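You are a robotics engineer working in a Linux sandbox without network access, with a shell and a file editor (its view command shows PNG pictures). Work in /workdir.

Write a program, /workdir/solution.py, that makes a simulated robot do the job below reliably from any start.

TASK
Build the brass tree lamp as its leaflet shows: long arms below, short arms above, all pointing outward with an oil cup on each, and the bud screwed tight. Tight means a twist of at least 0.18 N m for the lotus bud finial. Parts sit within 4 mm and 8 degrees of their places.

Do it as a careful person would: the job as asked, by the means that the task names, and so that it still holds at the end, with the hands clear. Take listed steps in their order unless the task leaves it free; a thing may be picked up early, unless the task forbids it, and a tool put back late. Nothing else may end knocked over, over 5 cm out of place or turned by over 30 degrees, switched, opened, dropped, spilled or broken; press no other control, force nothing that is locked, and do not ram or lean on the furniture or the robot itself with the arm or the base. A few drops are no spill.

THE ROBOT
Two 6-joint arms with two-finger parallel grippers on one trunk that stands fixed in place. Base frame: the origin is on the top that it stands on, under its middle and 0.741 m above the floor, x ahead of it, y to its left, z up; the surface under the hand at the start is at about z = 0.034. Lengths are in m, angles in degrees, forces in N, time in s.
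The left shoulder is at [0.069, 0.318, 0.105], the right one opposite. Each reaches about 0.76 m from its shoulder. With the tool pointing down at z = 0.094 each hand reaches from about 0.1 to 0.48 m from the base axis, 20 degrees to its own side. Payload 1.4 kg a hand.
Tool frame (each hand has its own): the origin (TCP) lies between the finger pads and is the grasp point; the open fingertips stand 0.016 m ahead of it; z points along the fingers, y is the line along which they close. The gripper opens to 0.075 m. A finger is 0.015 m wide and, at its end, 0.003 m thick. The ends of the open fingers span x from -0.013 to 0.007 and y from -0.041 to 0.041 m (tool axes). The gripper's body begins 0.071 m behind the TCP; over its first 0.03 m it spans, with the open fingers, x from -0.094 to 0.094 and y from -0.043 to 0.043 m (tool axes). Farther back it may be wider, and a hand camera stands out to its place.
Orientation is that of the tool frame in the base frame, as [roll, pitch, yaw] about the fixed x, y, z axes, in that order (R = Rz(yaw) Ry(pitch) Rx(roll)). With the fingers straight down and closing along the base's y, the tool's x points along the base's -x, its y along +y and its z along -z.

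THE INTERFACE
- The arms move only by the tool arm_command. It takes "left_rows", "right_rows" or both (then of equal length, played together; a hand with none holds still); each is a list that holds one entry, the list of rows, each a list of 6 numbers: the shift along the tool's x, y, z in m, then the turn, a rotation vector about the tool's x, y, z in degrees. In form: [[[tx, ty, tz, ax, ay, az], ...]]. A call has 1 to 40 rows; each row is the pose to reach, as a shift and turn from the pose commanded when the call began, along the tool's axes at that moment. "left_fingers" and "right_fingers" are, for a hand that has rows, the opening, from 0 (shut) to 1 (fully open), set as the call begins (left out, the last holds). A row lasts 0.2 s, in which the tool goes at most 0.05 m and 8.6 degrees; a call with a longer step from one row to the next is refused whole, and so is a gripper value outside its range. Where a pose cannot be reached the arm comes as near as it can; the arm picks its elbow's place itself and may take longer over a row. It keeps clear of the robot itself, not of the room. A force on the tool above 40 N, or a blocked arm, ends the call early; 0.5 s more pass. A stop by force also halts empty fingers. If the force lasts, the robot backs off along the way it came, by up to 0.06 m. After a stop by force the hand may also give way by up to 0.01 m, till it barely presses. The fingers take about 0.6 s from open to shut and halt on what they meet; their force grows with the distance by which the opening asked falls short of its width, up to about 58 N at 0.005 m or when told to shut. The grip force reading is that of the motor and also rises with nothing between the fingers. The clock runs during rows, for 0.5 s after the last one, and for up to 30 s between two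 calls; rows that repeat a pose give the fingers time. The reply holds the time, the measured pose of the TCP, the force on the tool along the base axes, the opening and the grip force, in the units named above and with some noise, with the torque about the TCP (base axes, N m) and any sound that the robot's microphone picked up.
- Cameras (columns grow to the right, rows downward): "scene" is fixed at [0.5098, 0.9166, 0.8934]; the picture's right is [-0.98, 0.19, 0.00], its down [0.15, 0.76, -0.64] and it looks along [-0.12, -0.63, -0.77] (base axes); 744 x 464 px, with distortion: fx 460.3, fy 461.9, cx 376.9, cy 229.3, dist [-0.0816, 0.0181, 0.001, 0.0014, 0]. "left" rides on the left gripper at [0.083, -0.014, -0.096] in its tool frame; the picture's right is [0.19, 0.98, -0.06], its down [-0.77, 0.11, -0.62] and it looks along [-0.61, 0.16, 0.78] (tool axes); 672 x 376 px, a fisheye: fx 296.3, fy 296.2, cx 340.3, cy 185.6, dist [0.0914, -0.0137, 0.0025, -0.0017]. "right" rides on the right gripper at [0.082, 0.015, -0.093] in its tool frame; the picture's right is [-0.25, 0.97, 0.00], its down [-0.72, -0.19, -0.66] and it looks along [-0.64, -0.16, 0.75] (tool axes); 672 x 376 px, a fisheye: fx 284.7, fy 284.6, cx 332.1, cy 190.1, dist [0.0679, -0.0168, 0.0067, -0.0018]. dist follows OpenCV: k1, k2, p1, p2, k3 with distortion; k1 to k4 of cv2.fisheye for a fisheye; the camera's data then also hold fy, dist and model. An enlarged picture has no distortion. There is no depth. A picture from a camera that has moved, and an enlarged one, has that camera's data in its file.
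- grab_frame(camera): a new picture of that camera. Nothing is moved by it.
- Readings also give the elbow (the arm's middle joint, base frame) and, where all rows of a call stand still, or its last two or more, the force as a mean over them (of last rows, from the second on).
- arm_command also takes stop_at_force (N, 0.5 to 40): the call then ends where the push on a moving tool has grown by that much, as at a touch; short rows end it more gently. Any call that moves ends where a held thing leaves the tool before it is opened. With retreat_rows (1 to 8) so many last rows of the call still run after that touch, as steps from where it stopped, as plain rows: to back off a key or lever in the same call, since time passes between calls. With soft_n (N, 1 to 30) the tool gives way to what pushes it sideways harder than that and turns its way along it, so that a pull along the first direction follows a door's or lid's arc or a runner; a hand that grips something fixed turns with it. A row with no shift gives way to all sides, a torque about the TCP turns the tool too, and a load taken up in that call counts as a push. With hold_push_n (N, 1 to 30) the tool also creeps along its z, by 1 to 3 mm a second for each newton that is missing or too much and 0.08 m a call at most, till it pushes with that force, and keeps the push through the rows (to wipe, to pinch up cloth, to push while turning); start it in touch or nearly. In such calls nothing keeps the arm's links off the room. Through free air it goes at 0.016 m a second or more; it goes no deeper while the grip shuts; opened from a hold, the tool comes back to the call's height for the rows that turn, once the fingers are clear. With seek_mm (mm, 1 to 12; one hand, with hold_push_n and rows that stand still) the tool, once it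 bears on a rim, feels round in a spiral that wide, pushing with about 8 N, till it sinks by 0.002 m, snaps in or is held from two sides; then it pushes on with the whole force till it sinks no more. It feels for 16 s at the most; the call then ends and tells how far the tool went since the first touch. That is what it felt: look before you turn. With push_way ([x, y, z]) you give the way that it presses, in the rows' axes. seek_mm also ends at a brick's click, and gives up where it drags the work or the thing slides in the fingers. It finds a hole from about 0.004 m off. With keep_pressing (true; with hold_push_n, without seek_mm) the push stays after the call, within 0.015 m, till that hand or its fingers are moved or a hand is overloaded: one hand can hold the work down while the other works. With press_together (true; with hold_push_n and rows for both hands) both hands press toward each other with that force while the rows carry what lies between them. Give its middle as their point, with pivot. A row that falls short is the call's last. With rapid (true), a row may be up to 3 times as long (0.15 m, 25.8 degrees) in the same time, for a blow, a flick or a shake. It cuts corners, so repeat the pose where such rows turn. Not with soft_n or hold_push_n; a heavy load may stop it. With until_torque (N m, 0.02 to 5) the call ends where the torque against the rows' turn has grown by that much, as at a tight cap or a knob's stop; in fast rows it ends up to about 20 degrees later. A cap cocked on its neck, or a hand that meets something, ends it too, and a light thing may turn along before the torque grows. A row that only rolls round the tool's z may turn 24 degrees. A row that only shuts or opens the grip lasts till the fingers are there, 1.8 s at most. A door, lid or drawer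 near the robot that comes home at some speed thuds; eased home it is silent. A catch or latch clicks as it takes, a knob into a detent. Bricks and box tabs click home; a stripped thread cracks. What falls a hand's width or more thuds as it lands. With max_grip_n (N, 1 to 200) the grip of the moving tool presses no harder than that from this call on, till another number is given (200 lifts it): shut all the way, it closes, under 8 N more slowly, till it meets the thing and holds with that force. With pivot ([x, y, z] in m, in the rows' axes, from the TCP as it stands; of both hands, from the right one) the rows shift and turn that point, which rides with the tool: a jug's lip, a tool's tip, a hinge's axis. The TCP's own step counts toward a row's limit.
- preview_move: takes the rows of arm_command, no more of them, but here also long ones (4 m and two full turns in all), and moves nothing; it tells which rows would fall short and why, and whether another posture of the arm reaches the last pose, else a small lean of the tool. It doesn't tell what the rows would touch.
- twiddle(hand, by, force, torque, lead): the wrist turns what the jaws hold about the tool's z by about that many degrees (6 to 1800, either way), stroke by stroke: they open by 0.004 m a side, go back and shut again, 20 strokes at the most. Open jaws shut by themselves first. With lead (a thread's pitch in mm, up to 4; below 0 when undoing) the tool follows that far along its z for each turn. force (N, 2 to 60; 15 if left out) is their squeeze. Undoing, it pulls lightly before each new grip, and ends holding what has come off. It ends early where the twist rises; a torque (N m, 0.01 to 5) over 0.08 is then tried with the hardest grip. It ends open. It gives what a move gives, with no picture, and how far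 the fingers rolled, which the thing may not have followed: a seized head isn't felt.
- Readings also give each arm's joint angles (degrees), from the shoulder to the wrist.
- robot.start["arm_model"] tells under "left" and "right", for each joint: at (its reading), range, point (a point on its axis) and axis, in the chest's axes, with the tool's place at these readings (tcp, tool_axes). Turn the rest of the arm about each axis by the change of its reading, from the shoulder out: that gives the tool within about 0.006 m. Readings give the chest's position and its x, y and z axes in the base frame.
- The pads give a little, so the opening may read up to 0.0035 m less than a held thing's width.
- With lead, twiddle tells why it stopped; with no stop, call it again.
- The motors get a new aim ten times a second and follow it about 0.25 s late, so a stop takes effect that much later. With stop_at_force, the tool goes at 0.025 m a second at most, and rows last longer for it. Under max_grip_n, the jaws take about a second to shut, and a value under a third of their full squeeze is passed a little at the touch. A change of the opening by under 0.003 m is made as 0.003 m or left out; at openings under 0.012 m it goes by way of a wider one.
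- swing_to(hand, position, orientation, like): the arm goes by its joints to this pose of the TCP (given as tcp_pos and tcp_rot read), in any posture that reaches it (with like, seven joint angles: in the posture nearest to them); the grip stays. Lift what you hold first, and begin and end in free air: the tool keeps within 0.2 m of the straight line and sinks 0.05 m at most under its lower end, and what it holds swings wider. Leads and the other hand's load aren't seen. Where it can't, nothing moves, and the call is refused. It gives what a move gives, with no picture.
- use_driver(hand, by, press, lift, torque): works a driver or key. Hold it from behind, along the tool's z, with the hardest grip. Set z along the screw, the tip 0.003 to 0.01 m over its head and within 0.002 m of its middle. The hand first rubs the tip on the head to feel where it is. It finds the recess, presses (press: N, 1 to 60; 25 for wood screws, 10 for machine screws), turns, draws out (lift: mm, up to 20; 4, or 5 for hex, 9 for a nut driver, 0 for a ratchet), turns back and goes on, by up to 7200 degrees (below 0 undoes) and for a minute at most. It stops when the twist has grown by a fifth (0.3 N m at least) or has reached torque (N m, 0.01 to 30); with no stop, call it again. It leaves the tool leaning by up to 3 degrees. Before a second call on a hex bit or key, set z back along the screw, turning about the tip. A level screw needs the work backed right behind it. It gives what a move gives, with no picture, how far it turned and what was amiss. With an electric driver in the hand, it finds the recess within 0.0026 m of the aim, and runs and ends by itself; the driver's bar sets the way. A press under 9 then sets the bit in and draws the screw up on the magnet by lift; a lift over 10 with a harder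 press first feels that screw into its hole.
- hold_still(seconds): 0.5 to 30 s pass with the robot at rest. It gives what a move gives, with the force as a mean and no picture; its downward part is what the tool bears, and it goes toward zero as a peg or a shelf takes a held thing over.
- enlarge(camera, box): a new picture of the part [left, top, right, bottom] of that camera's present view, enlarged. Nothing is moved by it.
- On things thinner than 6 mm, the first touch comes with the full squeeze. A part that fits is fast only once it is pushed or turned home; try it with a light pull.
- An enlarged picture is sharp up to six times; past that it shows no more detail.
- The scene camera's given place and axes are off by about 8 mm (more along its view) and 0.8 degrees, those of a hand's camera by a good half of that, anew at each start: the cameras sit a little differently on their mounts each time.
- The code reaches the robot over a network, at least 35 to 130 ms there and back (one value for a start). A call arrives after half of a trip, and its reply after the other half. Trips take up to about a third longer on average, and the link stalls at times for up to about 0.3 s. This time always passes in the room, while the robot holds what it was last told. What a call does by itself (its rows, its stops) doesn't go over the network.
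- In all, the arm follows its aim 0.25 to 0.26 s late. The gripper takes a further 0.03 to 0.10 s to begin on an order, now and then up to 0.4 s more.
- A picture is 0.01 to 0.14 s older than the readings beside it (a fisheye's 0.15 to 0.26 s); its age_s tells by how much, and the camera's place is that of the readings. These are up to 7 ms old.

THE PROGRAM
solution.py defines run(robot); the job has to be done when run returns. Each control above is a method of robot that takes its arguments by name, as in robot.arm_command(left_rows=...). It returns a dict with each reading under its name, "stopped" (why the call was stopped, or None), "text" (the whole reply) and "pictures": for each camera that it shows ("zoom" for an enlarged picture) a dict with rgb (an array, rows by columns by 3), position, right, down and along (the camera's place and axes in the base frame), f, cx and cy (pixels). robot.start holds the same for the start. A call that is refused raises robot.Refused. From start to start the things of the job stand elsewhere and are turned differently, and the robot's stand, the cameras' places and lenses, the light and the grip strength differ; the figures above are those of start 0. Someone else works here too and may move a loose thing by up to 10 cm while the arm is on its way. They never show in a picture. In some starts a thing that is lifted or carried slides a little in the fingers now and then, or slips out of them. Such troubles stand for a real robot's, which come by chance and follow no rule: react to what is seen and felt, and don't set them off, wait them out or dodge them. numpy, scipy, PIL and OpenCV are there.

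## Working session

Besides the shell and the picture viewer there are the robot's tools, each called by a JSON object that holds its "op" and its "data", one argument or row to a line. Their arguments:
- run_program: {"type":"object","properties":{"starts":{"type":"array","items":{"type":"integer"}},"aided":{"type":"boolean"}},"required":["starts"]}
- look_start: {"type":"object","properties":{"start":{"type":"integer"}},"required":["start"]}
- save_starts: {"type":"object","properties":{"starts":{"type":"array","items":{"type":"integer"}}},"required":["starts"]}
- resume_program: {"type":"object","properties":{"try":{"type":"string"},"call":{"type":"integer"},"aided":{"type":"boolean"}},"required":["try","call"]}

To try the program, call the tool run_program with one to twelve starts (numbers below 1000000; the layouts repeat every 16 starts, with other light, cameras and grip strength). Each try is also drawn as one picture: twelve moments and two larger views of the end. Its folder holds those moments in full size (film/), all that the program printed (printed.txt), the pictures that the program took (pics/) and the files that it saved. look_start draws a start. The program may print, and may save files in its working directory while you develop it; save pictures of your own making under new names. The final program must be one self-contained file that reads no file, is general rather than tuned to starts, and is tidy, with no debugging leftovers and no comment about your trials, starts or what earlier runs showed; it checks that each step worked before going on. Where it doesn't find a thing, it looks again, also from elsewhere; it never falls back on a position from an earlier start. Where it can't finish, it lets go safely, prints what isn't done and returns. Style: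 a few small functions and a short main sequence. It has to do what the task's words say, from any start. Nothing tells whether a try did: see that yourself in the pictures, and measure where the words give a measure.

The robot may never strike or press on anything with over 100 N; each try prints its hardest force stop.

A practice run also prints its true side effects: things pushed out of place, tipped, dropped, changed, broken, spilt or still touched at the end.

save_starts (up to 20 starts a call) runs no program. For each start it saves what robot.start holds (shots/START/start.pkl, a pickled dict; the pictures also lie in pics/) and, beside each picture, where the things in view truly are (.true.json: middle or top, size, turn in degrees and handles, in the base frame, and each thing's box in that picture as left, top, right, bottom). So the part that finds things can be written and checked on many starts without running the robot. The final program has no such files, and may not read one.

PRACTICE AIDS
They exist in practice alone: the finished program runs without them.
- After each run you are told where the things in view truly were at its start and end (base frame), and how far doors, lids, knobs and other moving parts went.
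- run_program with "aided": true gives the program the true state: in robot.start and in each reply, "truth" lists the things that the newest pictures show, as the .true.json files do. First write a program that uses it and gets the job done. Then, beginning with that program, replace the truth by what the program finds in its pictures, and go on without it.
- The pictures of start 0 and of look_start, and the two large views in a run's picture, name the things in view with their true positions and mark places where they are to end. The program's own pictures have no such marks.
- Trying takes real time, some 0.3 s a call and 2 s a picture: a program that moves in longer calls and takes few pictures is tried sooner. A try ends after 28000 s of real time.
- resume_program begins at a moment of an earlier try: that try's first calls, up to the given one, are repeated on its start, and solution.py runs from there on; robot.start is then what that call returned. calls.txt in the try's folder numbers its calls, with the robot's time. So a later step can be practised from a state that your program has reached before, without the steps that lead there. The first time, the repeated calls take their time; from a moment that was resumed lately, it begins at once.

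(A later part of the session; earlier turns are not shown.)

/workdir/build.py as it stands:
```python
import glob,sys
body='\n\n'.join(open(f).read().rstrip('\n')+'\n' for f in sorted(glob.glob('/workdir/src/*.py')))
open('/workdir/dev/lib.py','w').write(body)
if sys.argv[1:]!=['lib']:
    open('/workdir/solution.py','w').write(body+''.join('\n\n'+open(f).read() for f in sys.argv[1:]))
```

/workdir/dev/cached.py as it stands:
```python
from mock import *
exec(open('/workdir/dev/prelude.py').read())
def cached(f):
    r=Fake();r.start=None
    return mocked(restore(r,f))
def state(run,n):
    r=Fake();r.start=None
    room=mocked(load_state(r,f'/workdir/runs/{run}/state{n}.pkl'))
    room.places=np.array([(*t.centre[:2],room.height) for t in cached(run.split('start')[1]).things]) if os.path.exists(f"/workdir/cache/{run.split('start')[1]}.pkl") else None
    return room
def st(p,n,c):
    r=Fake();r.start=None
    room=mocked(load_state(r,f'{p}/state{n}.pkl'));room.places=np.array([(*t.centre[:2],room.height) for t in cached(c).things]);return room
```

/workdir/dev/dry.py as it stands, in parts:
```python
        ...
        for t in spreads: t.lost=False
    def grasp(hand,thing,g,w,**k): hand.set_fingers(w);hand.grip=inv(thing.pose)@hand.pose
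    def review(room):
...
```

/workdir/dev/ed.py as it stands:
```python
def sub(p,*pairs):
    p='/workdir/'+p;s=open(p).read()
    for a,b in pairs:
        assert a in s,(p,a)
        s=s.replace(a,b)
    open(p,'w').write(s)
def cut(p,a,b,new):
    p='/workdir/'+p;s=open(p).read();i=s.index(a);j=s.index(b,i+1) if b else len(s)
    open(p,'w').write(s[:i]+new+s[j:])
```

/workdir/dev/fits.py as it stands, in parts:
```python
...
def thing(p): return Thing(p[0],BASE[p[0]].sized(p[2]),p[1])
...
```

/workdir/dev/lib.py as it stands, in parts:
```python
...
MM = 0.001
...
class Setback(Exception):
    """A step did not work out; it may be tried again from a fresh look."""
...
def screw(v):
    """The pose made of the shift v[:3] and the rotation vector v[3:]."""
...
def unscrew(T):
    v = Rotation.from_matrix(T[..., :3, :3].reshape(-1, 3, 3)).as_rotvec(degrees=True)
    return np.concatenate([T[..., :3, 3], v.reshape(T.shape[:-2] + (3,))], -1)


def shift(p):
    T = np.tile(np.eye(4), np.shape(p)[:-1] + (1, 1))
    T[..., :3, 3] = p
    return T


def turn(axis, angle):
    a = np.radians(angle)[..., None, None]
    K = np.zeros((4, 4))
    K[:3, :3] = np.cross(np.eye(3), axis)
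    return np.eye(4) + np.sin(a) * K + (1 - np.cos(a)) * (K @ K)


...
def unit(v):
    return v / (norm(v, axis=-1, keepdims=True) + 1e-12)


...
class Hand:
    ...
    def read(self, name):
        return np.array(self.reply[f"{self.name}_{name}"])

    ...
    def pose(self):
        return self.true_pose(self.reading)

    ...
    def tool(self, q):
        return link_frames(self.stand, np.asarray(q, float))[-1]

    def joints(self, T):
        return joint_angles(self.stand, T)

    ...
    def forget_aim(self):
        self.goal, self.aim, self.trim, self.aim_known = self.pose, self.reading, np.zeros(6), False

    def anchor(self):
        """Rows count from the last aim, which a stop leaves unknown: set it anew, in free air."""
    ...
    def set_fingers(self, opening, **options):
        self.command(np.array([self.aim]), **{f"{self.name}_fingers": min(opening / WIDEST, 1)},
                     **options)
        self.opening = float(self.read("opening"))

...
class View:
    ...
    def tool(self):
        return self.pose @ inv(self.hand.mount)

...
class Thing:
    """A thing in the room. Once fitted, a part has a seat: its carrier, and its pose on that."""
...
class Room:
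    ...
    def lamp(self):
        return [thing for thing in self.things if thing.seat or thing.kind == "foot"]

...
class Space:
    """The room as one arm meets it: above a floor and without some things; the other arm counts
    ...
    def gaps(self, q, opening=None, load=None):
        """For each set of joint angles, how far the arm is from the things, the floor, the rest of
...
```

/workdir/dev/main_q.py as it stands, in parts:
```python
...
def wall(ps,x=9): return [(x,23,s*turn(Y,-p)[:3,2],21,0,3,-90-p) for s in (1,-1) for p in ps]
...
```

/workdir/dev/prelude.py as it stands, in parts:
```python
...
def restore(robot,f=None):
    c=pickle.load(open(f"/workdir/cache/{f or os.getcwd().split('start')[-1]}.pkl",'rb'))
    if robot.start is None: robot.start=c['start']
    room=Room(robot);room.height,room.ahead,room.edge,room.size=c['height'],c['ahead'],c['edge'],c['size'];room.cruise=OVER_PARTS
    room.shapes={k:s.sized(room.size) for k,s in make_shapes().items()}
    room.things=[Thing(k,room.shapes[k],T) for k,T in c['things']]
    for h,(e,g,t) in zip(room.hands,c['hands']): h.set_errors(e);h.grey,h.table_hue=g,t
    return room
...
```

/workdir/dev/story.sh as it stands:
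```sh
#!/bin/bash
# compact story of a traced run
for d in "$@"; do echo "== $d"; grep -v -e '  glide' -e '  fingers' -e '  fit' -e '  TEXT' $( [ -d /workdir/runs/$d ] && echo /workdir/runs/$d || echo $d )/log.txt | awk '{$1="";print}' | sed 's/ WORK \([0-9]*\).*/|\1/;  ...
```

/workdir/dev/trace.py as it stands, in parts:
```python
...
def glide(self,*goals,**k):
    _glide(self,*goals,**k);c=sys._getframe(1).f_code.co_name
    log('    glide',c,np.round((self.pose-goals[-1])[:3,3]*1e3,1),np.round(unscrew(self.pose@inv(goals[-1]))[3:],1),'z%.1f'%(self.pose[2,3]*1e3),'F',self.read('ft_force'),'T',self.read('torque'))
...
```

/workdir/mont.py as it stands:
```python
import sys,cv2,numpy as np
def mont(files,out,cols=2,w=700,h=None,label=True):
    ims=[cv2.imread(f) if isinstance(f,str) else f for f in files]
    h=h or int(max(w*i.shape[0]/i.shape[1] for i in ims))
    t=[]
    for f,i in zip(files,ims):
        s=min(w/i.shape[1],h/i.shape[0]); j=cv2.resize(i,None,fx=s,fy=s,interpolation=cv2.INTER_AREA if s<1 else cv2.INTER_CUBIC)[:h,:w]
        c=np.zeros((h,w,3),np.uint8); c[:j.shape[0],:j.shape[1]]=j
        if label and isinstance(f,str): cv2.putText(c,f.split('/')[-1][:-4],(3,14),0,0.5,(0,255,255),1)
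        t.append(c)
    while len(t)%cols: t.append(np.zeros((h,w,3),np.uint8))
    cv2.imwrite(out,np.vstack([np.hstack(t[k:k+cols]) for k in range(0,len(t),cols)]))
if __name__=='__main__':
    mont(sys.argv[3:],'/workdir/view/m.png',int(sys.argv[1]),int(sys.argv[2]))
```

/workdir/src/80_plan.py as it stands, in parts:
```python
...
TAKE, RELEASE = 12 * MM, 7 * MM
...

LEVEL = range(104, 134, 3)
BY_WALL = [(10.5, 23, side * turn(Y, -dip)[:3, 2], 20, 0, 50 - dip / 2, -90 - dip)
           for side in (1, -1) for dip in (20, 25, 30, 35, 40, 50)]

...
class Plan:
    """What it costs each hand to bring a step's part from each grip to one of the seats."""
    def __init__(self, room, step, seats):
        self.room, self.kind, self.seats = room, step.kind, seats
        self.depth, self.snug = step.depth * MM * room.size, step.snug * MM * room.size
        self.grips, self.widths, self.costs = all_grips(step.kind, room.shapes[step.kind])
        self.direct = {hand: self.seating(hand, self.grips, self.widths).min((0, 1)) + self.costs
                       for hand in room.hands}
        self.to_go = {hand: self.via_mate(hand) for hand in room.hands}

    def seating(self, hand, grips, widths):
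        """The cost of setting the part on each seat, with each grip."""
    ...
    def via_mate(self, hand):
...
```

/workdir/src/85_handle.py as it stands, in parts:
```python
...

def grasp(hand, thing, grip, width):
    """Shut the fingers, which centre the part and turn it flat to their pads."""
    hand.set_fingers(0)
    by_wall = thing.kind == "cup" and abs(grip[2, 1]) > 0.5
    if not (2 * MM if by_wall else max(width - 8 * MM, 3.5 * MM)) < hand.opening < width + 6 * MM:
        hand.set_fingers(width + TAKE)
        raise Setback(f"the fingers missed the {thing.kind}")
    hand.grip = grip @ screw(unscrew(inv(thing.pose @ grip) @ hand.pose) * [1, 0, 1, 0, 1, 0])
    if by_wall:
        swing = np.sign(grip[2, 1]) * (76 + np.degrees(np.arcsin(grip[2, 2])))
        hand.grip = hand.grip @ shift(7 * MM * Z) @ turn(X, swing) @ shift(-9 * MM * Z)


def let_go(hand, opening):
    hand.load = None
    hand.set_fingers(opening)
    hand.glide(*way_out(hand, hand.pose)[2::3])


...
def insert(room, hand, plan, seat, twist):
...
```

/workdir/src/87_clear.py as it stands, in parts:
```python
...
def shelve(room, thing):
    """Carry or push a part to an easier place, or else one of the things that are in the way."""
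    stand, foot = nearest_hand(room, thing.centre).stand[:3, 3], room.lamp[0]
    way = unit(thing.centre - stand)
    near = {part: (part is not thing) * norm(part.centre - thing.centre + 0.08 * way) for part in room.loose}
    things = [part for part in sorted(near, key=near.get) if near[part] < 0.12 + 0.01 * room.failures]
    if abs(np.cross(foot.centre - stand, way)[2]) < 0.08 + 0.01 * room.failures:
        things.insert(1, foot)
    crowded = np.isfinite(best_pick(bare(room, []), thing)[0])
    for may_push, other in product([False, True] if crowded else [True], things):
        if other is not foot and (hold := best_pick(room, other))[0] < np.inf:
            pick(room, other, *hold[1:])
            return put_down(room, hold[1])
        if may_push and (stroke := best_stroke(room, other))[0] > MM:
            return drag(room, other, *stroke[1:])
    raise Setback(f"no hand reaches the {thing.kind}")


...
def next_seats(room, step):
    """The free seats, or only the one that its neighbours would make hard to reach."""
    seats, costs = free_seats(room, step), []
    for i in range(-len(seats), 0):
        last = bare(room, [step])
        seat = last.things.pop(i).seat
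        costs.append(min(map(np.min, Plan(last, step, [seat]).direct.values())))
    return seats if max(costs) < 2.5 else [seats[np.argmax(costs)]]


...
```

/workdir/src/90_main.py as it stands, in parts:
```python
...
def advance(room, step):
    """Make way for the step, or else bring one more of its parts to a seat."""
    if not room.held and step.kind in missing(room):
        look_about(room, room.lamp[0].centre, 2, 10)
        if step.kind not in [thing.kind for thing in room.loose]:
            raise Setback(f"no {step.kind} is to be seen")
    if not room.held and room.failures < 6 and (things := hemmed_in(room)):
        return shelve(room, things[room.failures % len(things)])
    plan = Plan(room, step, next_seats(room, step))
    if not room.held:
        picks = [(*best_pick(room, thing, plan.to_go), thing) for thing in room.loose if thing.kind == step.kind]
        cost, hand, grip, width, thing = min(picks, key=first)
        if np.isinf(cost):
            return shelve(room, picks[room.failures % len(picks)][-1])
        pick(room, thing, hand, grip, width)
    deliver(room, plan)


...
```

{"op": "run_program", "data": {
  "starts": [24,17,21,27],
  "aided": true
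}}

```text
start 24: the program ran to its end; ended at 50 s after 25 calls; force stops 0; side effects: none; picture: runs/037_start24/film.png
truly, at the start (base frame, m): lamp foot middle [0.378, 0.232, 0.084], turned -116.0 degrees; large cross middle [0.48, 0.348, 0.002], turned 120.0 degrees; long lamp arm middle [0.817, 0.341, -0.001], turned -128.0 degrees; oil cup middle [0.187, 0.162, 0.007], turned 45.0 degrees; long lamp arm middle [0.643, 0.351, 0.026], turned -36.0 degrees; oil cup middle [0.42, 0.635, 0.007], turned 148.0 degrees; long lamp arm middle [0.45, 0.436, -0.001], turned -8.0 degrees; oil cup middle [0.595, 0.558, 0.007], turned 4.0 degrees; long lamp arm middle [0.605, 0.202, -0.001], turned 158.0 degrees; oil cup middle [0.661, 0.53, 0.007], turned 120.0 degrees; small cross middle [0.52, 0.156, 0.002], turned 75.0 degrees; short lamp arm middle [0.168, -0.163, -0.001], turned 144.0 degrees; oil cup middle [0.461, 0.104, 0.007], turned 81.0 degrees; short lamp arm middle [0.354, -0.148, -0.001], turned -89.0 degrees; oil cup middle [0.226, 0.243, 0.007], turned -168.0 degrees; short lamp arm middle [0.176, -0.042, -0.001], turned 125.0 degrees
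truly, at the end (base frame, m): lamp foot middle [0.378, 0.232, 0.084], turned -116.0 degrees; large cross middle [0.48, 0.348, 0.002], turned 120.0 degrees; long lamp arm middle [0.817, 0.341, -0.001], turned -128.0 degrees; oil cup middle [0.187, 0.162, 0.007], turned 45.0 degrees; long lamp arm middle [0.643, 0.351, 0.026], turned -36.0 degrees; oil cup middle [0.42, 0.635, 0.007], turned 148.0 degrees; long lamp arm middle [0.45, 0.436, -0.001], turned -8.0 degrees; oil cup middle [0.595, 0.558, 0.007], turned 4.0 degrees; long lamp arm middle [0.605, 0.202, -0.001], turned 158.0 degrees; oil cup middle [0.661, 0.53, 0.007], turned 120.0 degrees; small cross middle [0.52, 0.156, 0.002], turned 75.0 degrees; short lamp arm middle [0.168, -0.163, -0.001], turned 144.0 degrees; oil cup middle [0.461, 0.104, 0.007], turned 81.0 degrees; short lamp arm middle [0.354, -0.148, -0.001], turned -89.0 degrees; oil cup middle [0.226, 0.243, 0.007], turned -168.0 degrees; short lamp arm middle [0.176, -0.042, -0.001], turned 125.0 degrees
cup r0.65 cost inf w18 pitch -20 roll 70 fit 0
cup r0.65 cost inf w18 pitch -25 roll 65 fit 0
spacer r0.28 cost 5.9 w28 pitch -21 roll -24 fit 0
  opening 0.0254
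  in hand [  2.28  -3.84  -1.3  -13.29  -0.48  16.02] q0.82
  down [-0. -0.  1.] q0.92

start 17: the program ran to its end; ended at 59 s after 28 calls; force stops 0; side effects: none; picture: runs/037_start17/film.png
truly, at the start (base frame, m): lamp foot middle [0.275, 0.335, 0.087], turned 165.0 degrees; large cross middle [0.419, -0.138, 0.003], turned 129.0 degrees; long lamp arm middle [0.748, 0.281, 0.024], turned 141.0 degrees; oil cup middle [0.349, 0.08, 0.008], turned -71.0 degrees; long lamp arm middle [0.575, 0.242, 0.0], turned -51.0 degrees; oil cup middle [0.496, 0.142, 0.008], turned -143.0 degrees; long lamp arm middle [0.616, 0.109, 0.0], turned 138.0 degrees; oil cup middle [0.576, 0.51, 0.008], turned -122.0 degrees; long lamp arm middle [0.456, 0.044, 0.0], turned 150.0 degrees; oil cup middle [0.66, 0.505, 0.008], turned 101.0 degrees; small cross middle [0.218, 0.129, 0.003], turned -152.0 degrees; short lamp arm middle [0.359, 0.143, 0.0], turned 0.0 degrees; oil cup middle [0.406, 0.471, 0.008], turned -159.0 degrees; short lamp arm middle [0.228, -0.003, 0.0], turned 79.0 degrees; oil cup middle [0.097, -0.051, 0.008], turned 2.0 degrees; short lamp arm middle [0.301, -0.211, 0.0], turned 119.0 degrees
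truly, at the end (base frame, m): lamp foot middle [0.275, 0.335, 0.087], turned 165.0 degrees; large cross middle [0.419, -0.138, 0.003], turned 129.0 degrees; long lamp arm middle [0.748, 0.281, 0.024], turned 141.0 degrees; oil cup middle [0.349, 0.08, 0.008], turned -71.0 degrees; long lamp arm middle [0.575, 0.242, 0.0], turned -51.0 degrees; oil cup middle [0.496, 0.142, 0.008], turned -143.0 degrees; long lamp arm middle [0.616, 0.109, 0.0], turned 138.0 degrees; oil cup middle [0.576, 0.51, 0.008], turned -122.0 degrees; long lamp arm middle [0.456, 0.044, 0.0], turned 150.0 degrees; oil cup middle [0.66, 0.505, 0.008], turned 101.0 degrees; small cross middle [0.218, 0.129, 0.003], turned -152.0 degrees; short lamp arm middle [0.359, 0.143, 0.0], turned 0.0 degrees; oil cup middle [0.406, 0.471, 0.008], turned -159.0 degrees; short lamp arm middle [0.228, -0.003, 0.0], turned 79.0 degrees; oil cup middle [0.097, -0.051, 0.008], turned 2.0 degrees; short lamp arm middle [0.301, -0.211, 0.0], turned 119.0 degrees
cup r0.63 cost inf w18 pitch -20 roll 70 fit 0
cup r0.63 cost inf w18 pitch -25 roll 65 fit 0
spacer r0.40 cost 5.7 w29 pitch -21 roll 24 fit 0
  opening 0.0251
  in hand [  1.1    4.64  -3.43  12.87  -6.3  -23.18] q0.82
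  down [-0. -0.  1.] q0.91

start 21: the program ran to its end; ended at 144 s after 67 calls; force stops 0; side effects: none; picture: runs/037_start21/film.png
truly, at the start (base frame, m): lamp foot middle [0.36, 0.15, 0.078], turned -143.0 degrees; large cross middle [0.563, 0.406, 0.003], turned 148.0 degrees; long lamp arm middle [0.555, 0.337, 0.0], turned 52.0 degrees; oil cup middle [0.768, 0.348, 0.007], turned 174.0 degrees; long lamp arm middle [0.451, 0.197, 0.0], turned 137.0 degrees; oil cup middle [0.428, 0.344, 0.007], turned 118.0 degrees; long lamp arm middle [0.6, 0.516, 0.0], turned 177.0 degrees; oil cup middle [0.181, 0.267, 0.007], turned -123.0 degrees; long lamp arm middle [0.518, 0.079, 0.0], turned -112.0 degrees; oil cup middle [0.705, 0.44, 0.007], turned -16.0 degrees; small cross middle [0.078, 0.167, 0.003], turned 140.0 degrees; short lamp arm middle [0.451, -0.055, 0.0], turned -111.0 degrees; oil cup middle [0.156, 0.031, 0.007], turned 94.0 degrees; short lamp arm middle [0.377, -0.165, 0.0], turned 167.0 degrees; oil cup middle [0.352, -0.022, 0.007], turned -33.0 degrees; short lamp arm middle [0.287, -0.214, 0.0], turned 62.0 degrees
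truly, at the end (base frame, m): lamp foot middle [0.36, 0.15, 0.078], turned -143.0 degrees; large cross middle [0.563, 0.406, 0.003], turned 148.0 degrees; long lamp arm middle [0.555, 0.337, 0.0], turned 52.0 degrees; oil cup middle [0.462, 0.425, 0.007], turned 103.0 degrees; long lamp arm middle [0.451, 0.197, 0.0], turned 137.0 degrees; oil cup middle [0.428, 0.344, 0.007], turned 118.0 degrees; long lamp arm middle [0.6, 0.516, 0.0], turned 177.0 degrees; oil cup middle [0.181, 0.267, 0.007], turned -123.0 degrees; long lamp arm middle [0.518, 0.079, 0.0], turned -112.0 degrees; oil cup middle [0.705, 0.44, 0.007], turned -16.0 degrees; small cross middle [0.078, 0.167, 0.003], turned 140.0 degrees; short lamp arm middle [0.451, -0.055, 0.0], turned -111.0 degrees; oil cup middle [0.156, 0.031, 0.007], turned 94.0 degrees; short lamp arm middle [0.377, -0.165, 0.0], turned 167.0 degrees; oil cup middle [0.306, -0.156, 0.007], turned -126.0 degrees; short lamp arm middle [0.287, -0.214, 0.0], turned 62.0 degrees
cup r0.71 cost inf w16 pitch -20 roll 70 fit 0
cup r0.71 cost 2.4 w17 pitch -30 roll -60 fit 0
  opening 0.003
  in hand [  4.42  -1.3   -5.11   1.68 -10.56   2.13] q0.94
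  down [-0.  0.  1.] q0.94
cup r0.40 cost 1.3 w20 pitch -50 roll -40 fit 4
  opening 0.0036
  in hand [ 1.38  2.04 -0.5   0.18 -3.58  5.5 ] q0.92
  down [0. 0. 1.] q0.93
spacer r0.34 cost 5.9 w29 pitch -32 roll -24 fit 8
  opening 0.0223
  in hand [  2.18  -5.55   1.3  -19.7   -1.63  16.61] q0.78
  down [-0.  0.  1.] q0.87

start 27: the program ran to its end; ended at 111 s after 52 calls; force stops 0; side effects: none; picture: runs/037_start27/film.png
truly, at the start (base frame, m): lamp foot middle [0.362, 0.18, 0.083], turned -122.0 degrees; large cross middle [0.651, 0.536, 0.002], turned -57.0 degrees; long lamp arm middle [0.624, 0.344, 0.022], turned 17.0 degrees; oil cup middle [0.579, 0.431, 0.007], turned -113.0 degrees; long lamp arm middle [0.611, 0.096, -0.002], turned 72.0 degrees; oil cup middle [0.504, 0.253, 0.007], turned -25.0 degrees; long lamp arm middle [0.503, 0.122, -0.002], turned -137.0 degrees; oil cup middle [0.472, 0.328, 0.007], turned -164.0 degrees; long lamp arm middle [0.543, 0.537, -0.002], turned 26.0 degrees; oil cup middle [0.162, 0.184, 0.007], turned -149.0 degrees; small cross middle [0.296, 0.369, 0.002], turned 114.0 degrees; short lamp arm middle [0.066, -0.113, -0.001], turned -4.0 degrees; oil cup middle [0.142, 0.102, 0.007], turned -156.0 degrees; short lamp arm middle [0.31, -0.138, -0.001], turned -41.0 degrees; oil cup middle [0.491, 0.017, 0.007], turned 90.0 degrees; short lamp arm middle [0.186, -0.024, -0.001], turned -131.0 degrees
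truly, at the end (base frame, m): lamp foot middle [0.362, 0.18, 0.083], turned -122.0 degrees; large cross middle [0.651, 0.536, 0.002], turned -57.0 degrees; long lamp arm middle [0.624, 0.344, 0.022], turned 17.0 degrees; oil cup middle [0.53, 0.393, 0.007], turned -163.0 degrees; long lamp arm middle [0.611, 0.096, -0.002], turned 72.0 degrees; oil cup middle [0.504, 0.253, 0.007], turned -25.0 degrees; long lamp arm middle [0.503, 0.122, -0.002], turned -137.0 degrees; oil cup middle [0.472, 0.328, 0.007], turned -164.0 degrees; long lamp arm middle [0.543, 0.537, -0.002], turned 26.0 degrees; oil cup middle [0.162, 0.184, 0.007], turned -149.0 degrees; small cross middle [0.296, 0.369, 0.002], turned 114.0 degrees; short lamp arm middle [0.066, -0.113, -0.001], turned -4.0 degrees; oil cup middle [0.142, 0.102, 0.007], turned -156.0 degrees; short lamp arm middle [0.31, -0.138, -0.001], turned -41.0 degrees; oil cup middle [0.491, 0.017, 0.007], turned 90.0 degrees; short lamp arm middle [0.186, -0.024, -0.001], turned -131.0 degrees
spacer r0.72 cost 6.4 w28 pitch -24 roll -24 fit 0
  opening 0.0246
  in hand [ -0.59  -3.36   2.16 -12.87  -2.49  21.65] q0.86
  down [-0.  0.  1.] q0.95
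cup r0.54 cost 1.3 w21 pitch -50 roll 40 fit 6
  opening 0.0036
  in hand [  1.91  -4.23  -0.87  -1.04  -4.59 -13.19] q0.94
  down [-0.  0.  1.] q0.94
spacer r0.42 cost 0.6 w34 pitch -50 roll 0 fit 11
SETBACK the spacer is not where it should be
```

```bash
cd /workdir; python3 mont.py 3 600 runs/037_start27/film/0[4-9]* ; tail -14 runs/037_start27/log.txt | cut -c1-150
```

```text
  97     glide settle [0.2 0.6 0.4] [-0.   0.1  0.1] z56.9 F [-1.5 -1.  -1.7] T [-0.02 -0.03 -0.03]
 100     glide reach [-0.5  0.6 -0.3] [ 0.1  0.  -0.2] z32.2 F [-0.7 -0.2  1.1] T [-0.04 -0.03  0.02]
 101     fingers left 15.6 -> 15.6 0.2 F [-1.  -0.2 -0.2]
 104     glide let_go [-0.3 -0.5 -1.2] [-0.   0.2  0.1] z105.3 F [ 1.   0.  -0.7] T [-0.03  0.02  0.  ]
 105   fit11 cup q0.94 [-0.4  1.4  0.7] [-0.1 -0.1  0.1]
 107 pick spacer left
 108     fingers left 46.0 -> 45.6 0.0 F [-0.8 -0.1 -0.6]
 112   fit12 spacer q0.04 [-0.2 -3.3  0. ] [ 0.1 -0.   0. ]
 112   fit13 spacer q0.07 [  3.2 -17.8   1.9] [ 0.8 -0.5 -0. ]
 112   fit14 spacer q0.18 [  3.8 -28.    1.8] [-0.6 -1.9  1.3]
 112   fit15 spacer q0.17 [  1.5 -29.4   2.3] [-1.8  0.5 -0.3]
 112   fit16 spacer q0.16 [ 53.5 -36.2  -0.8] [  1.2 -12.4  -3. ]
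 112   fit17 spacer q0.15 [ 25.4 -40.   -6.2] [ 1.8 -0.7  2.7]
 112 SETBACK the spacer is not where it should be
```

View /workdir/view/m.png

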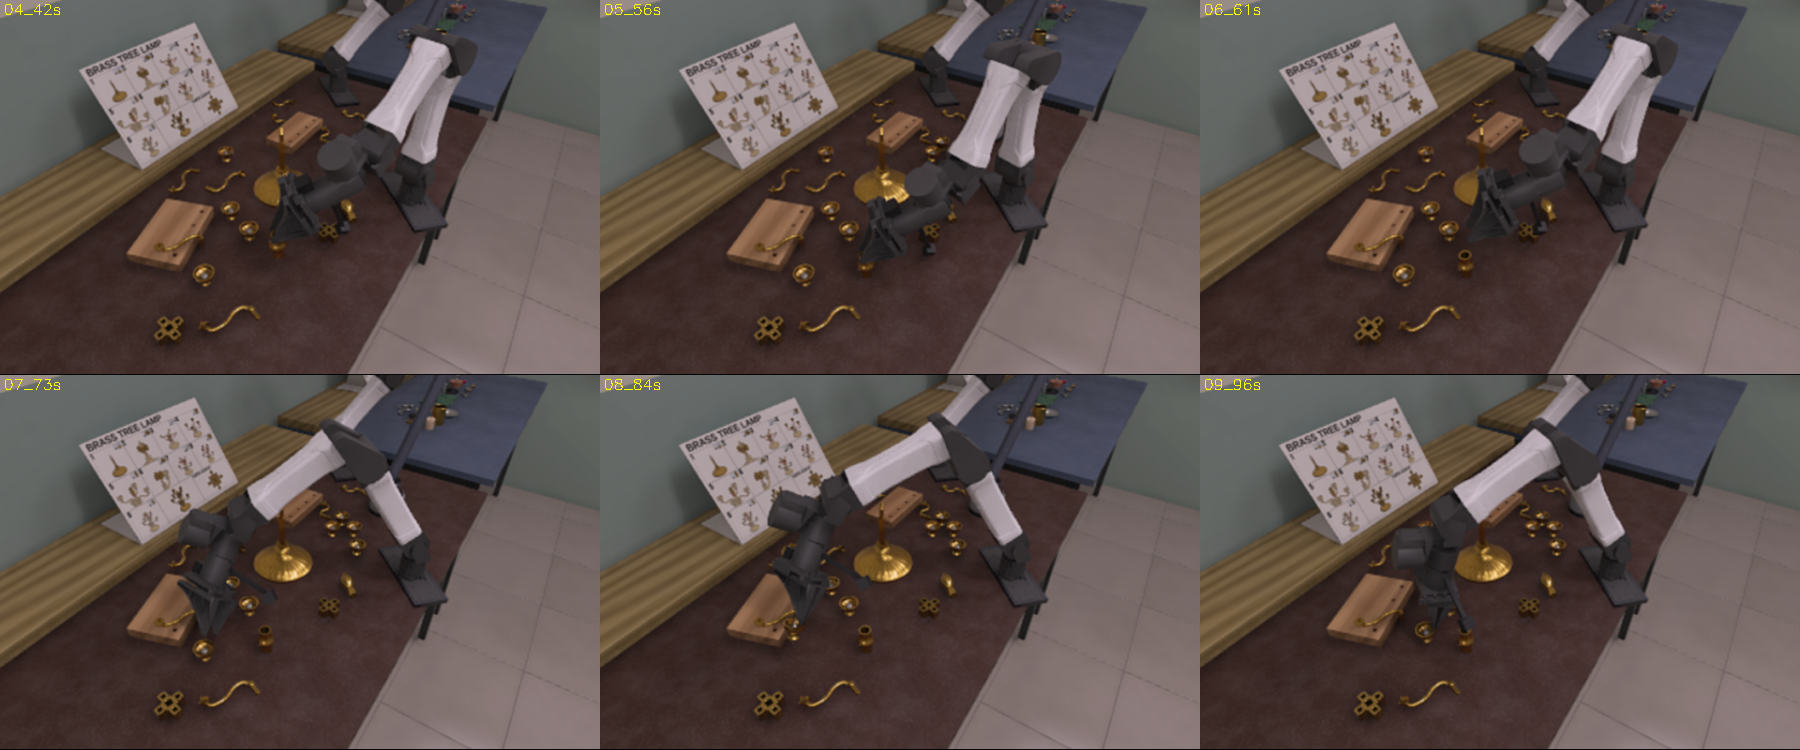

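```bash
cd /workdir; python3 - <<'E'
import cv2,glob,numpy as np
fs=sorted(glob.glob('runs/037_start27/film/*'))[8:12]
ims=[cv2.imread(f) for f in fs];print(ims[0].shape)
h,w=ims[0].shape[:2]
cv2.imwrite('view/a.png',np.hstack([cv2.resize(i[int(h*.4):int(h*.9),int(w*.3):int(w*.58)],None,fx=2,fy=2,interpolation=cv2.INTER_CUBIC) for i in ims]))
E
cat src/30_view.py
```

```text
(400, 640, 3)
# ---------------------------------------------------------------- pictures

OTHER, TABLE, WARM, BRASS = range(4)


def camera_pose(picture):
    T = shift(picture["position"])
    axes = np.c_[picture["right"], picture["down"], picture["along"]]
    T[:3, :3] = Rotation.from_matrix(axes).as_matrix()
    return T


class View:
    """A picture without distortion, with the true pose of its camera."""

    def __init__(self, hand, picture):
        self.hand, self.rgb = hand, picture["rgb"]
        self.f, self.centre = picture["f"], np.array([picture["cx"], picture["cy"]])
        self.pose = camera_pose(picture)
        if hand:
            self.reading, self.opening = self.pose @ inv(hand.bracket), hand.opening
            self.pose = hand.true_pose(self.reading) @ hand.mount
            self.other_arm = hand.mate.body(hand.mate.q, hand.mate.opening)

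    @property
    def eye(self):
        return self.pose[:3, 3]

    @property
    def tool(self):
        return self.pose @ inv(self.hand.mount)

    def project(self, points):
        p = (points - self.eye) @ self.pose[:3, :3]
        return p[..., :2] / np.maximum(p[..., 2:], MM) * self.f + self.centre

    def plan_view(self, image, origin, step, size):
        """The image laid on a level grid: [i, j] shows the point origin + step * (i, j, 0)."""
        K = np.array([[self.f, 0, self.centre[0]], [0, self.f, self.centre[1]], [0, 0, 1]])
        H = K @ inv(self.pose)[:3] @ np.c_[[0, step, 0, 0], [step, 0, 0, 0], [*origin, 1]]
        flags = cv2.WARP_INVERSE_MAP | cv2.INTER_LINEAR
        flat = cv2.warpPerspective(image, H, (int(size[1]), int(size[0])), flags=flags)
        flat[np.add.outer(H[2, 1] * np.arange(size[0]), H[2, 0] * np.arange(size[1])) < -H[2, 2]] = 0
        return flat

    @cached_property
    def fingers(self):
        """The pixels that the camera's own gripper covers."""
        mask = np.zeros(self.rgb.shape[:2], np.uint8)
        spheres = moved(self.tool, self.hand.gripper(self.opening)[:2 * len(FINGER)])
        rim = unit(grid(*[[-1, 0, 1]] * 3).reshape(-1, 3))
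        for finger in np.split(spheres, 2):
            for a in np.arange(0, len(finger), 8):
                some = finger[a:a + 20]
                pixels = self.project(some[:, None, :3] + (some[:, None, 3:] + MM) * rim)
                cv2.fillConvexPoly(mask, cv2.convexHull(pixels.reshape(-1, 2).astype(np.int32)), 1)
        return mask > 0

    def tint(self):
        """Redness + i * yellowness of each pixel, as logarithms of colour ratios."""
        log = np.log(cv2.GaussianBlur(self.rgb.astype(np.float32), (0, 0), 1) + 6)
        return log @ np.array([1, 1j - 1, -1j], np.complex64)

    @cached_property
    def colours(self):
        """Each pixel's class: OTHER, TABLE, WARM (wood, or brass in shade or glare) or BRASS."""
        tint = self.tint() - self.hand.grey
        turned = tint / self.hand.table_hue
        warm = (turned.imag > 0.13) & (tint.real > -0.02)
        table = (np.abs(turned.imag) < 0.1) & (turned.real > 0.07)
        return np.select([warm & (tint.imag > 0.52), warm, table], [BRASS, WARM, TABLE]).astype(np.uint8)

    def mask_wood(self, corners):
        """Count as table whatever is no yellower than the wooden block that it is seen against."""
        mask = np.zeros(self.colours.shape, np.uint8)
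        cv2.fillConvexPoly(mask, cv2.convexHull(self.project(corners).clip(-9999, 9999).astype(np.int32)), 1)
        mask = (cv2.dilate(mask, np.ones((5, 5))) > 0) & (self.colours >= WARM)
        if mask.sum() > 3000:
            yellow = self.tint().imag[mask]
            self.colours[mask] = np.where(yellow > np.median(yellow) + 0.07, BRASS, TABLE)
            vars(self).pop("distance_maps", None)

    def pixel(self, image, pixels):
        """The image's values at the pixels; beyond its border, those of the border."""
        x, y = np.moveaxis(np.clip(pixels + 0.5, 0, np.array(self.rgb.shape[1::-1]) - 1).astype(int), -1, 0)
        return image[y, x]

    @cached_property
    def filled(self):
        return cv2.erode(np.uint8(self.rgb.any(2)), np.ones((9, 9)), borderValue=0) > 0

    def shows(self, points, things=()):
        """Whether each point is in the picture, with neither the robot nor these things before it."""
        spheres = moved(self.tool, self.hand.gripper(self.opening)[:2 * len(FINGER) + len(PALM)])
        shown = ~behind(np.vstack([spheres, self.other_arm]), points, self.eye)
        shown &= self.pixel(self.filled, self.project(points))
        for thing in things:
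            shown[shown] = ~thing.hides(points[shown], self.eye)
        return shown

    @cached_property
    def edges(self):
        """The picture's edge points, to a fraction of a pixel, and twice their normals' angles."""
        image = 60 * np.log(cv2.GaussianBlur(self.rgb.astype(np.float32), (0, 0), 1.1) + 20)
        image -= 0.65 * image.mean(2, keepdims=True)
        square = ((cv2.Scharr(image, -1, 1, 0) + 1j * cv2.Scharr(image, -1, 0, 1))**2).sum(2)
        strength = np.sqrt(np.abs(square))
        y, x = np.nonzero(strength > 3.2 * np.median(strength[::5, ::5]) + 5)
        top, way = strength[y, x], np.sqrt(square[y, x]) / strength[y, x]
        before, after = (ndimage.map_coordinates(strength, [y + k * way.imag, x + k * way.real], order=1)
                         for k in (-1, 1))
        peak = (top > before) & (top >= after)
        spots = (x + 1j * y + way * (before - after) / (before + after - 2 * top - 1e-6) / 2)[peak]
        return np.c_[spots.real, spots.imag], np.angle(square[y, x][peak])

    @cached_property
    def edge_tree(self):
        spots, angles = self.edges
        return cKDTree(np.c_[spots, 6 * np.cos(angles), 6 * np.sin(angles)])

    def nearest_edges(self, pixels, normals):
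        """How far along each normal a like edge lies, and whether there is one."""
        spots, angles = self.edges
        own = 2 * np.arctan2(normals[:, 1], normals[:, 0])
        i = self.edge_tree.query(np.c_[pixels, 6 * np.cos(own), 6 * np.sin(own)])[1]
        miss = ((spots[i] - pixels) * normals).sum(1)
        return miss, (norm(spots[i] - pixels, axis=1) < np.abs(miss) + 2) & (np.cos(angles[i] - own) > 0.7)

    @cached_property
    def distance_maps(self):
        spots, angles = self.edges
        x, y = np.clip(spots + 0.5, 0, np.array(self.rgb.shape[1::-1]) - 1).astype(int).T
        maps = np.ones((8, *self.rgb.shape[:2]), np.uint8)
        for k, image in enumerate(maps):
            alike = np.cos(angles - k * np.pi / 4) > 0.75
            image[y[alike], x[alike]] = 0
            image[:] = np.minimum(2 * cv2.distanceTransform(image, cv2.DIST_L2, 3), 255)
        inside, outside = (cv2.distanceTransform(m.astype(np.uint8), cv2.DIST_L2, 3)
                           for m in (self.colours >= WARM, self.colours < WARM))
        return maps, np.clip(outside - inside, -100, 100).astype(np.int8)

    def distances(self, pixels, normals):
        """Pixels to the nearest edge with about that normal, and to the brass (below 0 on it)."""
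        maps, brass = self.distance_maps
        k = np.round(np.arctan2(normals[:, 1], normals[:, 0]) * 8 / np.pi).astype(int) % 8
        x, y = np.moveaxis(np.clip(pixels + 0.5, 0, np.array(self.rgb.shape[1::-1]) - 1).astype(int), -1, 0)
        return maps[k, y, x] / 2, brass[y, x]


def learn_colours(hand, views):
    """How this camera shows grey, from its fingers, and the table, the commonest reddish hue."""
    inner = cv2.erode((views[0].fingers & views[0].filled).astype(np.uint8), np.ones((35, 35))) > 0
    greys, tints = zip(*[(tint[inner], tint[::9, ::9]) for tint in map(View.tint, views)])
    hand.grey = np.median(np.real(greys)) + 1j * np.median(np.imag(greys))
    tints = np.array(tints) - hand.grey
    counts, hues = np.histogram(np.angle(tints[(np.abs(tints) > 0.12) & (tints.imag < 0.25)]), 40, (-0.9, 0.75))
    hand.table_hue = np.exp(1j * hues[ndimage.gaussian_filter1d(counts, 1.5).argmax()] + 0.02j)
```

View /workdir/view/a.png

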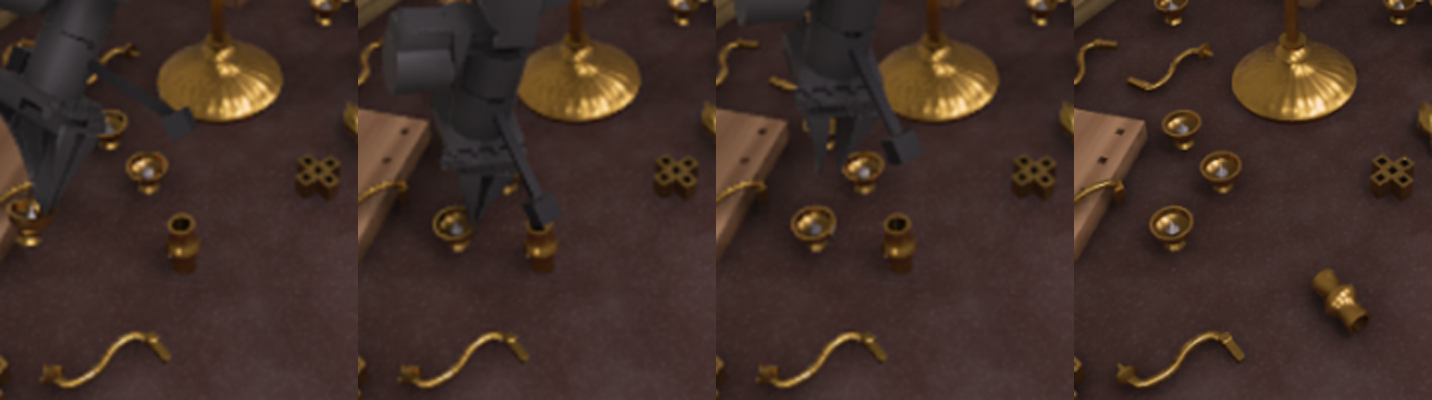

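```bash
cd /workdir/dev; cat > /tmp/a.py <<'E'
from cached import *
np.set_printoptions(precision=0)
room=cached(27);h=room.hands[0]
Q=[]
for n in (11,12):
    pre,post,others,vs=pickle.load(open(f'/workdir/runs/037_start27/fit{n}.pkl','rb'))
    T=vs[0]['pose']@inv(vs[0]['hand'][0]);Q.append(h.joints(T));print(T[:3,3]*1e3,Q[-1],pre[0][0][1][:3,3]*1e3)
sp=Thing('spacer',room.shapes['spacer'],pre[0][0][1]);room.things=[sp]
q=np.linspace(*Q,15);print(Space(room,h).gaps(q,.046)[:,0]*1e3);print(h.tool(q)[:,2,3]*1e3)
E
OMP_NUM_THREADS=1 python3 - < /tmp/a.py; tail -8 ../runs/037_start27/calls.txt;python3 fits.py 037_start27 12 -full
```

```text
[503. 394. 105.] [  9.  27. -14.  63.  -8.  91.] [531. 392.  -9.]
[432. 441.  97.] [ 26.   5.  21.  28. -19.  25.] [452. 440.  -7.]
[30. 30. 30. 30. 30. 30. 30. 30. 30. 30. 30. 30. 30. 30. 30.]
[105. 105. 104. 104. 103. 102. 101. 100. 100.  99.  98.  98.  97.  97.  97.]
45 96.2 s arm_command
46 97.3 s arm_command
47 101.3 s arm_command
48 101.5 s enlarge
49 104.2 s arm_command
50 107.3 s arm_command
51 107.5 s enlarge
52 110.9 s arm_command
```

View /workdir/view/m.png

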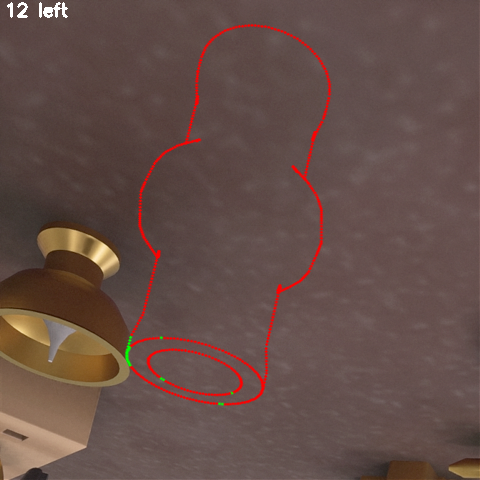

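```bash
cd /workdir; cat > dev/main_p.py <<'E'
def run(robot):
    c=pickle.load(open("/workdir/cache/27.pkl",'rb'));now=robot.start
    robot.start=c['start'];room=restore(robot,27)
    for h in room.hands: h.reply=now;h.forget_aim();h.opening=float(h.read('opening'))
    h=room.hands[0];h.anchor();ims=[]
    for q in np.linspace(h.q,[26,5,21,28,-19,25],8):
        h.glide(h.tool(q),tremble=False)
        r=robot.grab_frame(camera='scene');print(h.pose[:3,3]*1e3,[t.get('middle') for t in r.get('truth',[]) if 'spacer' in str(t) or 'stem' in str(t) or 'sleeve' in str(t)])
        ims.append(r['pictures']['scene']['rgb'][200:400,260:420])
    cv2.imwrite('strip.png',np.hstack(ims)[...,::-1])
E
python3 build.py dev/prelude.py dev/trace.py dev/main_p.py
```

```text
(no output)
```

{"op": "resume_program", "data": {
  "try": "037_start27",
  "call": 49,
  "aided": true
}}

```text
start 27: the program ran to its end; ended at 118 s after 17 calls; force stops 0; side effects: none; picture: runs/038_start27/film.png
truly, at the start (base frame, m): lamp foot middle [0.362, 0.18, 0.083], turned -122.0 degrees; large cross middle [0.651, 0.536, 0.002], turned -57.0 degrees; long lamp arm middle [0.624, 0.344, 0.022], turned 17.0 degrees; oil cup middle [0.579, 0.431, 0.007], turned -113.0 degrees; long lamp arm middle [0.611, 0.096, -0.002], turned 72.0 degrees; oil cup middle [0.504, 0.253, 0.007], turned -25.0 degrees; long lamp arm middle [0.503, 0.122, -0.002], turned -137.0 degrees; oil cup middle [0.472, 0.328, 0.007], turned -164.0 degrees; long lamp arm middle [0.543, 0.537, -0.002], turned 26.0 degrees; oil cup middle [0.162, 0.184, 0.007], turned -149.0 degrees; small cross middle [0.296, 0.369, 0.002], turned 114.0 degrees; short lamp arm middle [0.066, -0.113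, -0.001], turned -4.0 degrees; oil cup middle [0.142, 0.102, 0.007], turned -156.0 degrees; short lamp arm middle [0.31, -0.138, -0.001], turned -41.0 degrees; oil cup middle [0.491, 0.017, 0.007], turned 90.0 degrees; short lamp arm middle [0.186, -0.024, -0.001], turned -131.0 degrees
truly, at the end (base frame, m): lamp foot middle [0.362, 0.18, 0.083], turned -122.0 degrees; large cross middle [0.651, 0.536, 0.002], turned -57.0 degrees; long lamp arm middle [0.624, 0.344, 0.022], turned 17.0 degrees; oil cup middle [0.53, 0.393, 0.007], turned -163.0 degrees; long lamp arm middle [0.611, 0.096, -0.002], turned 72.0 degrees; oil cup middle [0.504, 0.253, 0.007], turned -25.0 degrees; long lamp arm middle [0.503, 0.122, -0.002], turned -137.0 degrees; oil cup middle [0.472, 0.328, 0.007], turned -164.0 degrees; long lamp arm middle [0.543, 0.537, -0.002], turned 26.0 degrees; oil cup middle [0.162, 0.184, 0.007], turned -149.0 degrees; small cross middle [0.296, 0.369, 0.002], turned 114.0 degrees; oil cup middle [0.142, 0.102, 0.007], turned -156.0 degrees; short lamp arm middle [0.31, -0.138, -0.001], turned -41.0 degrees; oil cup middle [0.491, 0.017, 0.007], turned 90.0 degrees; short lamp arm middle [0.267, -0.251, -0.001], turned -165.0 degrees; lamp column middle [0.388, 0.512, 0.006], turned 21.0 degrees
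[503.08 393.8  105.91] []
[492.16 405.91 104.11] []
[482.23 415.11 102.69] []
[471.74 424.35 102.07] []
[460.71 430.61 100.48] []
[450.97 435.22  99.25] []
[440.46 439.33  97.92] []
[431.85 441.71  97.8 ] []
```

View /workdir/runs/038_start27/strip.png

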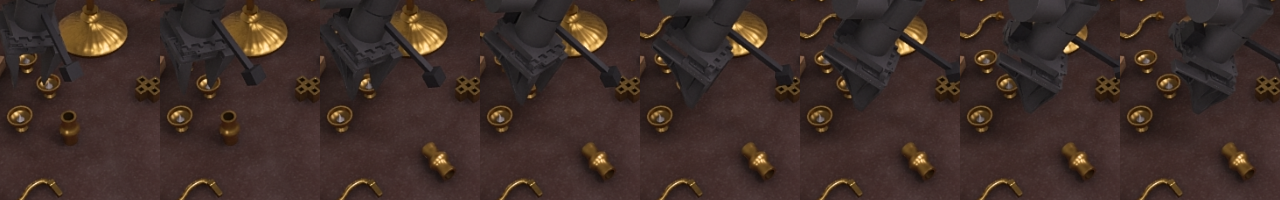

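```bash
cd /workdir; cat > /tmp/e.py <<'E'
import sys;sys.path.insert(0,'/workdir/dev')
from ed import *
cut('src/85_handle.py','def grasp(','def let_go','''def grasp(hand, thing, grip, width):
    """Shut the fingers, which centre the part and swing it flat to their pads."""
    hand.set_fingers(0)
    up = grip[2, :3]
    askew = np.degrees(np.arcsin(up[1])) if thing.kind in ("cup", "spacer") else 0
    by_wall = abs(askew) > 30
    if not (2 * MM if by_wall else max(width - 8 * MM, 3.5 * MM)) < hand.opening < width + 6 * MM:
        hand.set_fingers(width + TAKE)
        raise Setback(f"the fingers missed the {thing.kind}")
    swing = turn(unit(np.cross(up, Y)), askew - by_wall * np.sign(askew) * WALL_SLANT)
    hand.grip = (grip @ screw(unscrew(inv(thing.pose @ grip) @ hand.pose) * [1, 0, 1, 0, 1, 0])
                 @ shift(7 * MM * Z) @ swing @ shift(-7 * MM * Z))


''')
sub('src/80_plan.py',("LEVEL = range(104, 134, 3)\n","""# At full stretch the fingers are nearly level, and a cup can only be had by its slanting wall.
LEVEL, WALL_SLANT = range(104, 134, 3), 14
"""),("(20, 25, 30, 35, 40, 50)","(25, 30, 35, 40, 50)"),("[:3, 2], 20, 0, 50 - dip / 2","[:3, 2], 21, 0, 50 - dip / 2"),
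("""        self.to_go = {hand: self.via_mate(hand) for hand in room.hands}
""","""        self.to_go = {hand: self.via_mate(hand) for hand in room.hands}
        self.least = min(map(np.min, self.direct.values()))
"""))
sub('src/87_clear.py',("costs.append(min(map(np.min, Plan(last, step, [seat]).direct.values())))","costs.append(Plan(last, step, [seat]).least)"),
("crowded = np.isfinite(","crowded = thing is not foot and np.isfinite("),
('"""Carry or push a part to an easier place, or else one of the things that are in the way."""','"""Carry or drag a thing to an easier place, or else one of those that are in the way."""'),
("may_push, other in","may_drag, other in"),("if may_push and","if may_drag and"))
sub('src/90_main.py',("""    if not room.held:
        picks""","""    if not room.held:
        if np.isinf(plan.least):
            return shelve(room, room.lamp[0])
        picks"""))
E
python3 /tmp/e.py; python3 build.py lib;python3 build.py dev/prelude.py dev/trace.py dev/main_c.py; cd dev; sed -i 's/^    def grasp(hand,thing,g,w,\*\*k): hand.set_fingers(w);hand.grip=inv(thing.pose)@hand.pose/    _gr=G["grasp"]\n    def grasp(hand,thing,g,w,**k):\n        sf=hand.set_fingers;hand.set_fingers=lambda o:sf(.004 if thing.kind=="cup" and abs(g[2,1])>.5 else w);_gr(hand,thing,g,w);del hand.set_fingers/' dry.py; A="6 27" B="19 29" timeout 575 ./all.sh dry.py; ./story.sh /tmp/dry_start{6,19}
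```

```text
The lamp is built, and the bud bore 0.40 N m.
== 6 cpu 222 calls 621 rows 4952 {'pick': 22, 'hand_over': 16, 'insert': 20, 'put_down': 2, 'drag': 1} {}
The lamp is built, and the bud bore 0.40 N m.
== 27 cpu 227 calls 489 rows 3794 {'pick': 21, 'hand_over': 6, 'insert': 20, 'put_down': 1, 'drag': 0} {}
too many
== 19 cpu 307 calls 720 rows 5819 {'pick': 12, 'hand_over': 48, 'insert': 5, 'put_down': 6, 'drag': 2} {' the right arm finds no free way': 4, ' no grip brings the cup to its place': 10, ' the hands find no way to pass the cup': 1}
The lamp is built, and the bud bore 0.40 N m.
== 29 cpu 239 calls 528 rows 4089 {'pick': 21, 'hand_over': 9, 'insert': 20, 'put_down': 1, 'drag': 1} {}
== /tmp/dry_start6
|1,shelve cup,pick cup L,put_down L |2,shelve cup,pick cup L,put_down L |3,shelve LA,drag LA L |4,pick LX R,ho,insL |5,pick LA L,insL |6,pick LA L,ho,insR |7,pick LA L,ho,ho,insL |8,pick LA L,ho,ho,insL |9,pick cup R,insR |10,pick cup L,insL |11,pick cup L,insL |12,pick cup L,insL |13,pick spacer L,insL |14,pick SX L,ho,insR |15,pick SA L,ho,ho,ho,insR |16,pick SA L,ho,insR |17,pick SA R,ho,insL |18,pick SA R,ho,insL |19,pick cup L,insL |20,pick cup L,insL |21,pick cup L,insL |22,pick cup R,ho,ho,insR |23,pick bud R,ho,insL |24,screw_down |25,
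== /tmp/dry_start19
|1,shelve cup,pick cup L,put_down L |2,shelve LA,drag LA L |3,shelve LA,drag LA L |4,shelve cup,pick cup L,put_down L |5,pick LX L,ho,insR |6,pick LA L,ho,insR,!!R arm finds no free way |7,pick LA L,ho,insR |8,pick LA L,ho,insR |9,pick LA L,ho,ho,insL |10,pick cup L,ho,ho,!!R arm finds no free way,ho,ho,!!no grip brings the cup to its place |11,ho,ho,ho,ho,!!no grip brings the cup to its place |12,ho,ho,ho,ho,!!no grip brings the cup to its place |13,put_down L,pick cup L,ho,ho,ho,ho,!!no grip brings the cup to its place |14,ho,!!hands find no way to pass the cup |15,ho,ho,ho,ho,!!no grip brings the cup to its place |16,put_down L,pick cup L,ho,ho,ho,ho,!!no grip brings the cup to its place |17,ho,ho,ho,!!R arm finds no free way,ho,!!no grip brings the cup to its place |18,ho,ho,ho,ho,!!no grip brings the cup to its place |19,put_down L,shelve foot,pick cup R,put_down R |20,pick cup L,ho,ho,ho,ho,!!no grip brings the cup to its place |21,ho,ho,ho,ho,!!no grip brings the cup to its place |22,ho,!!R arm finds no free way,
```

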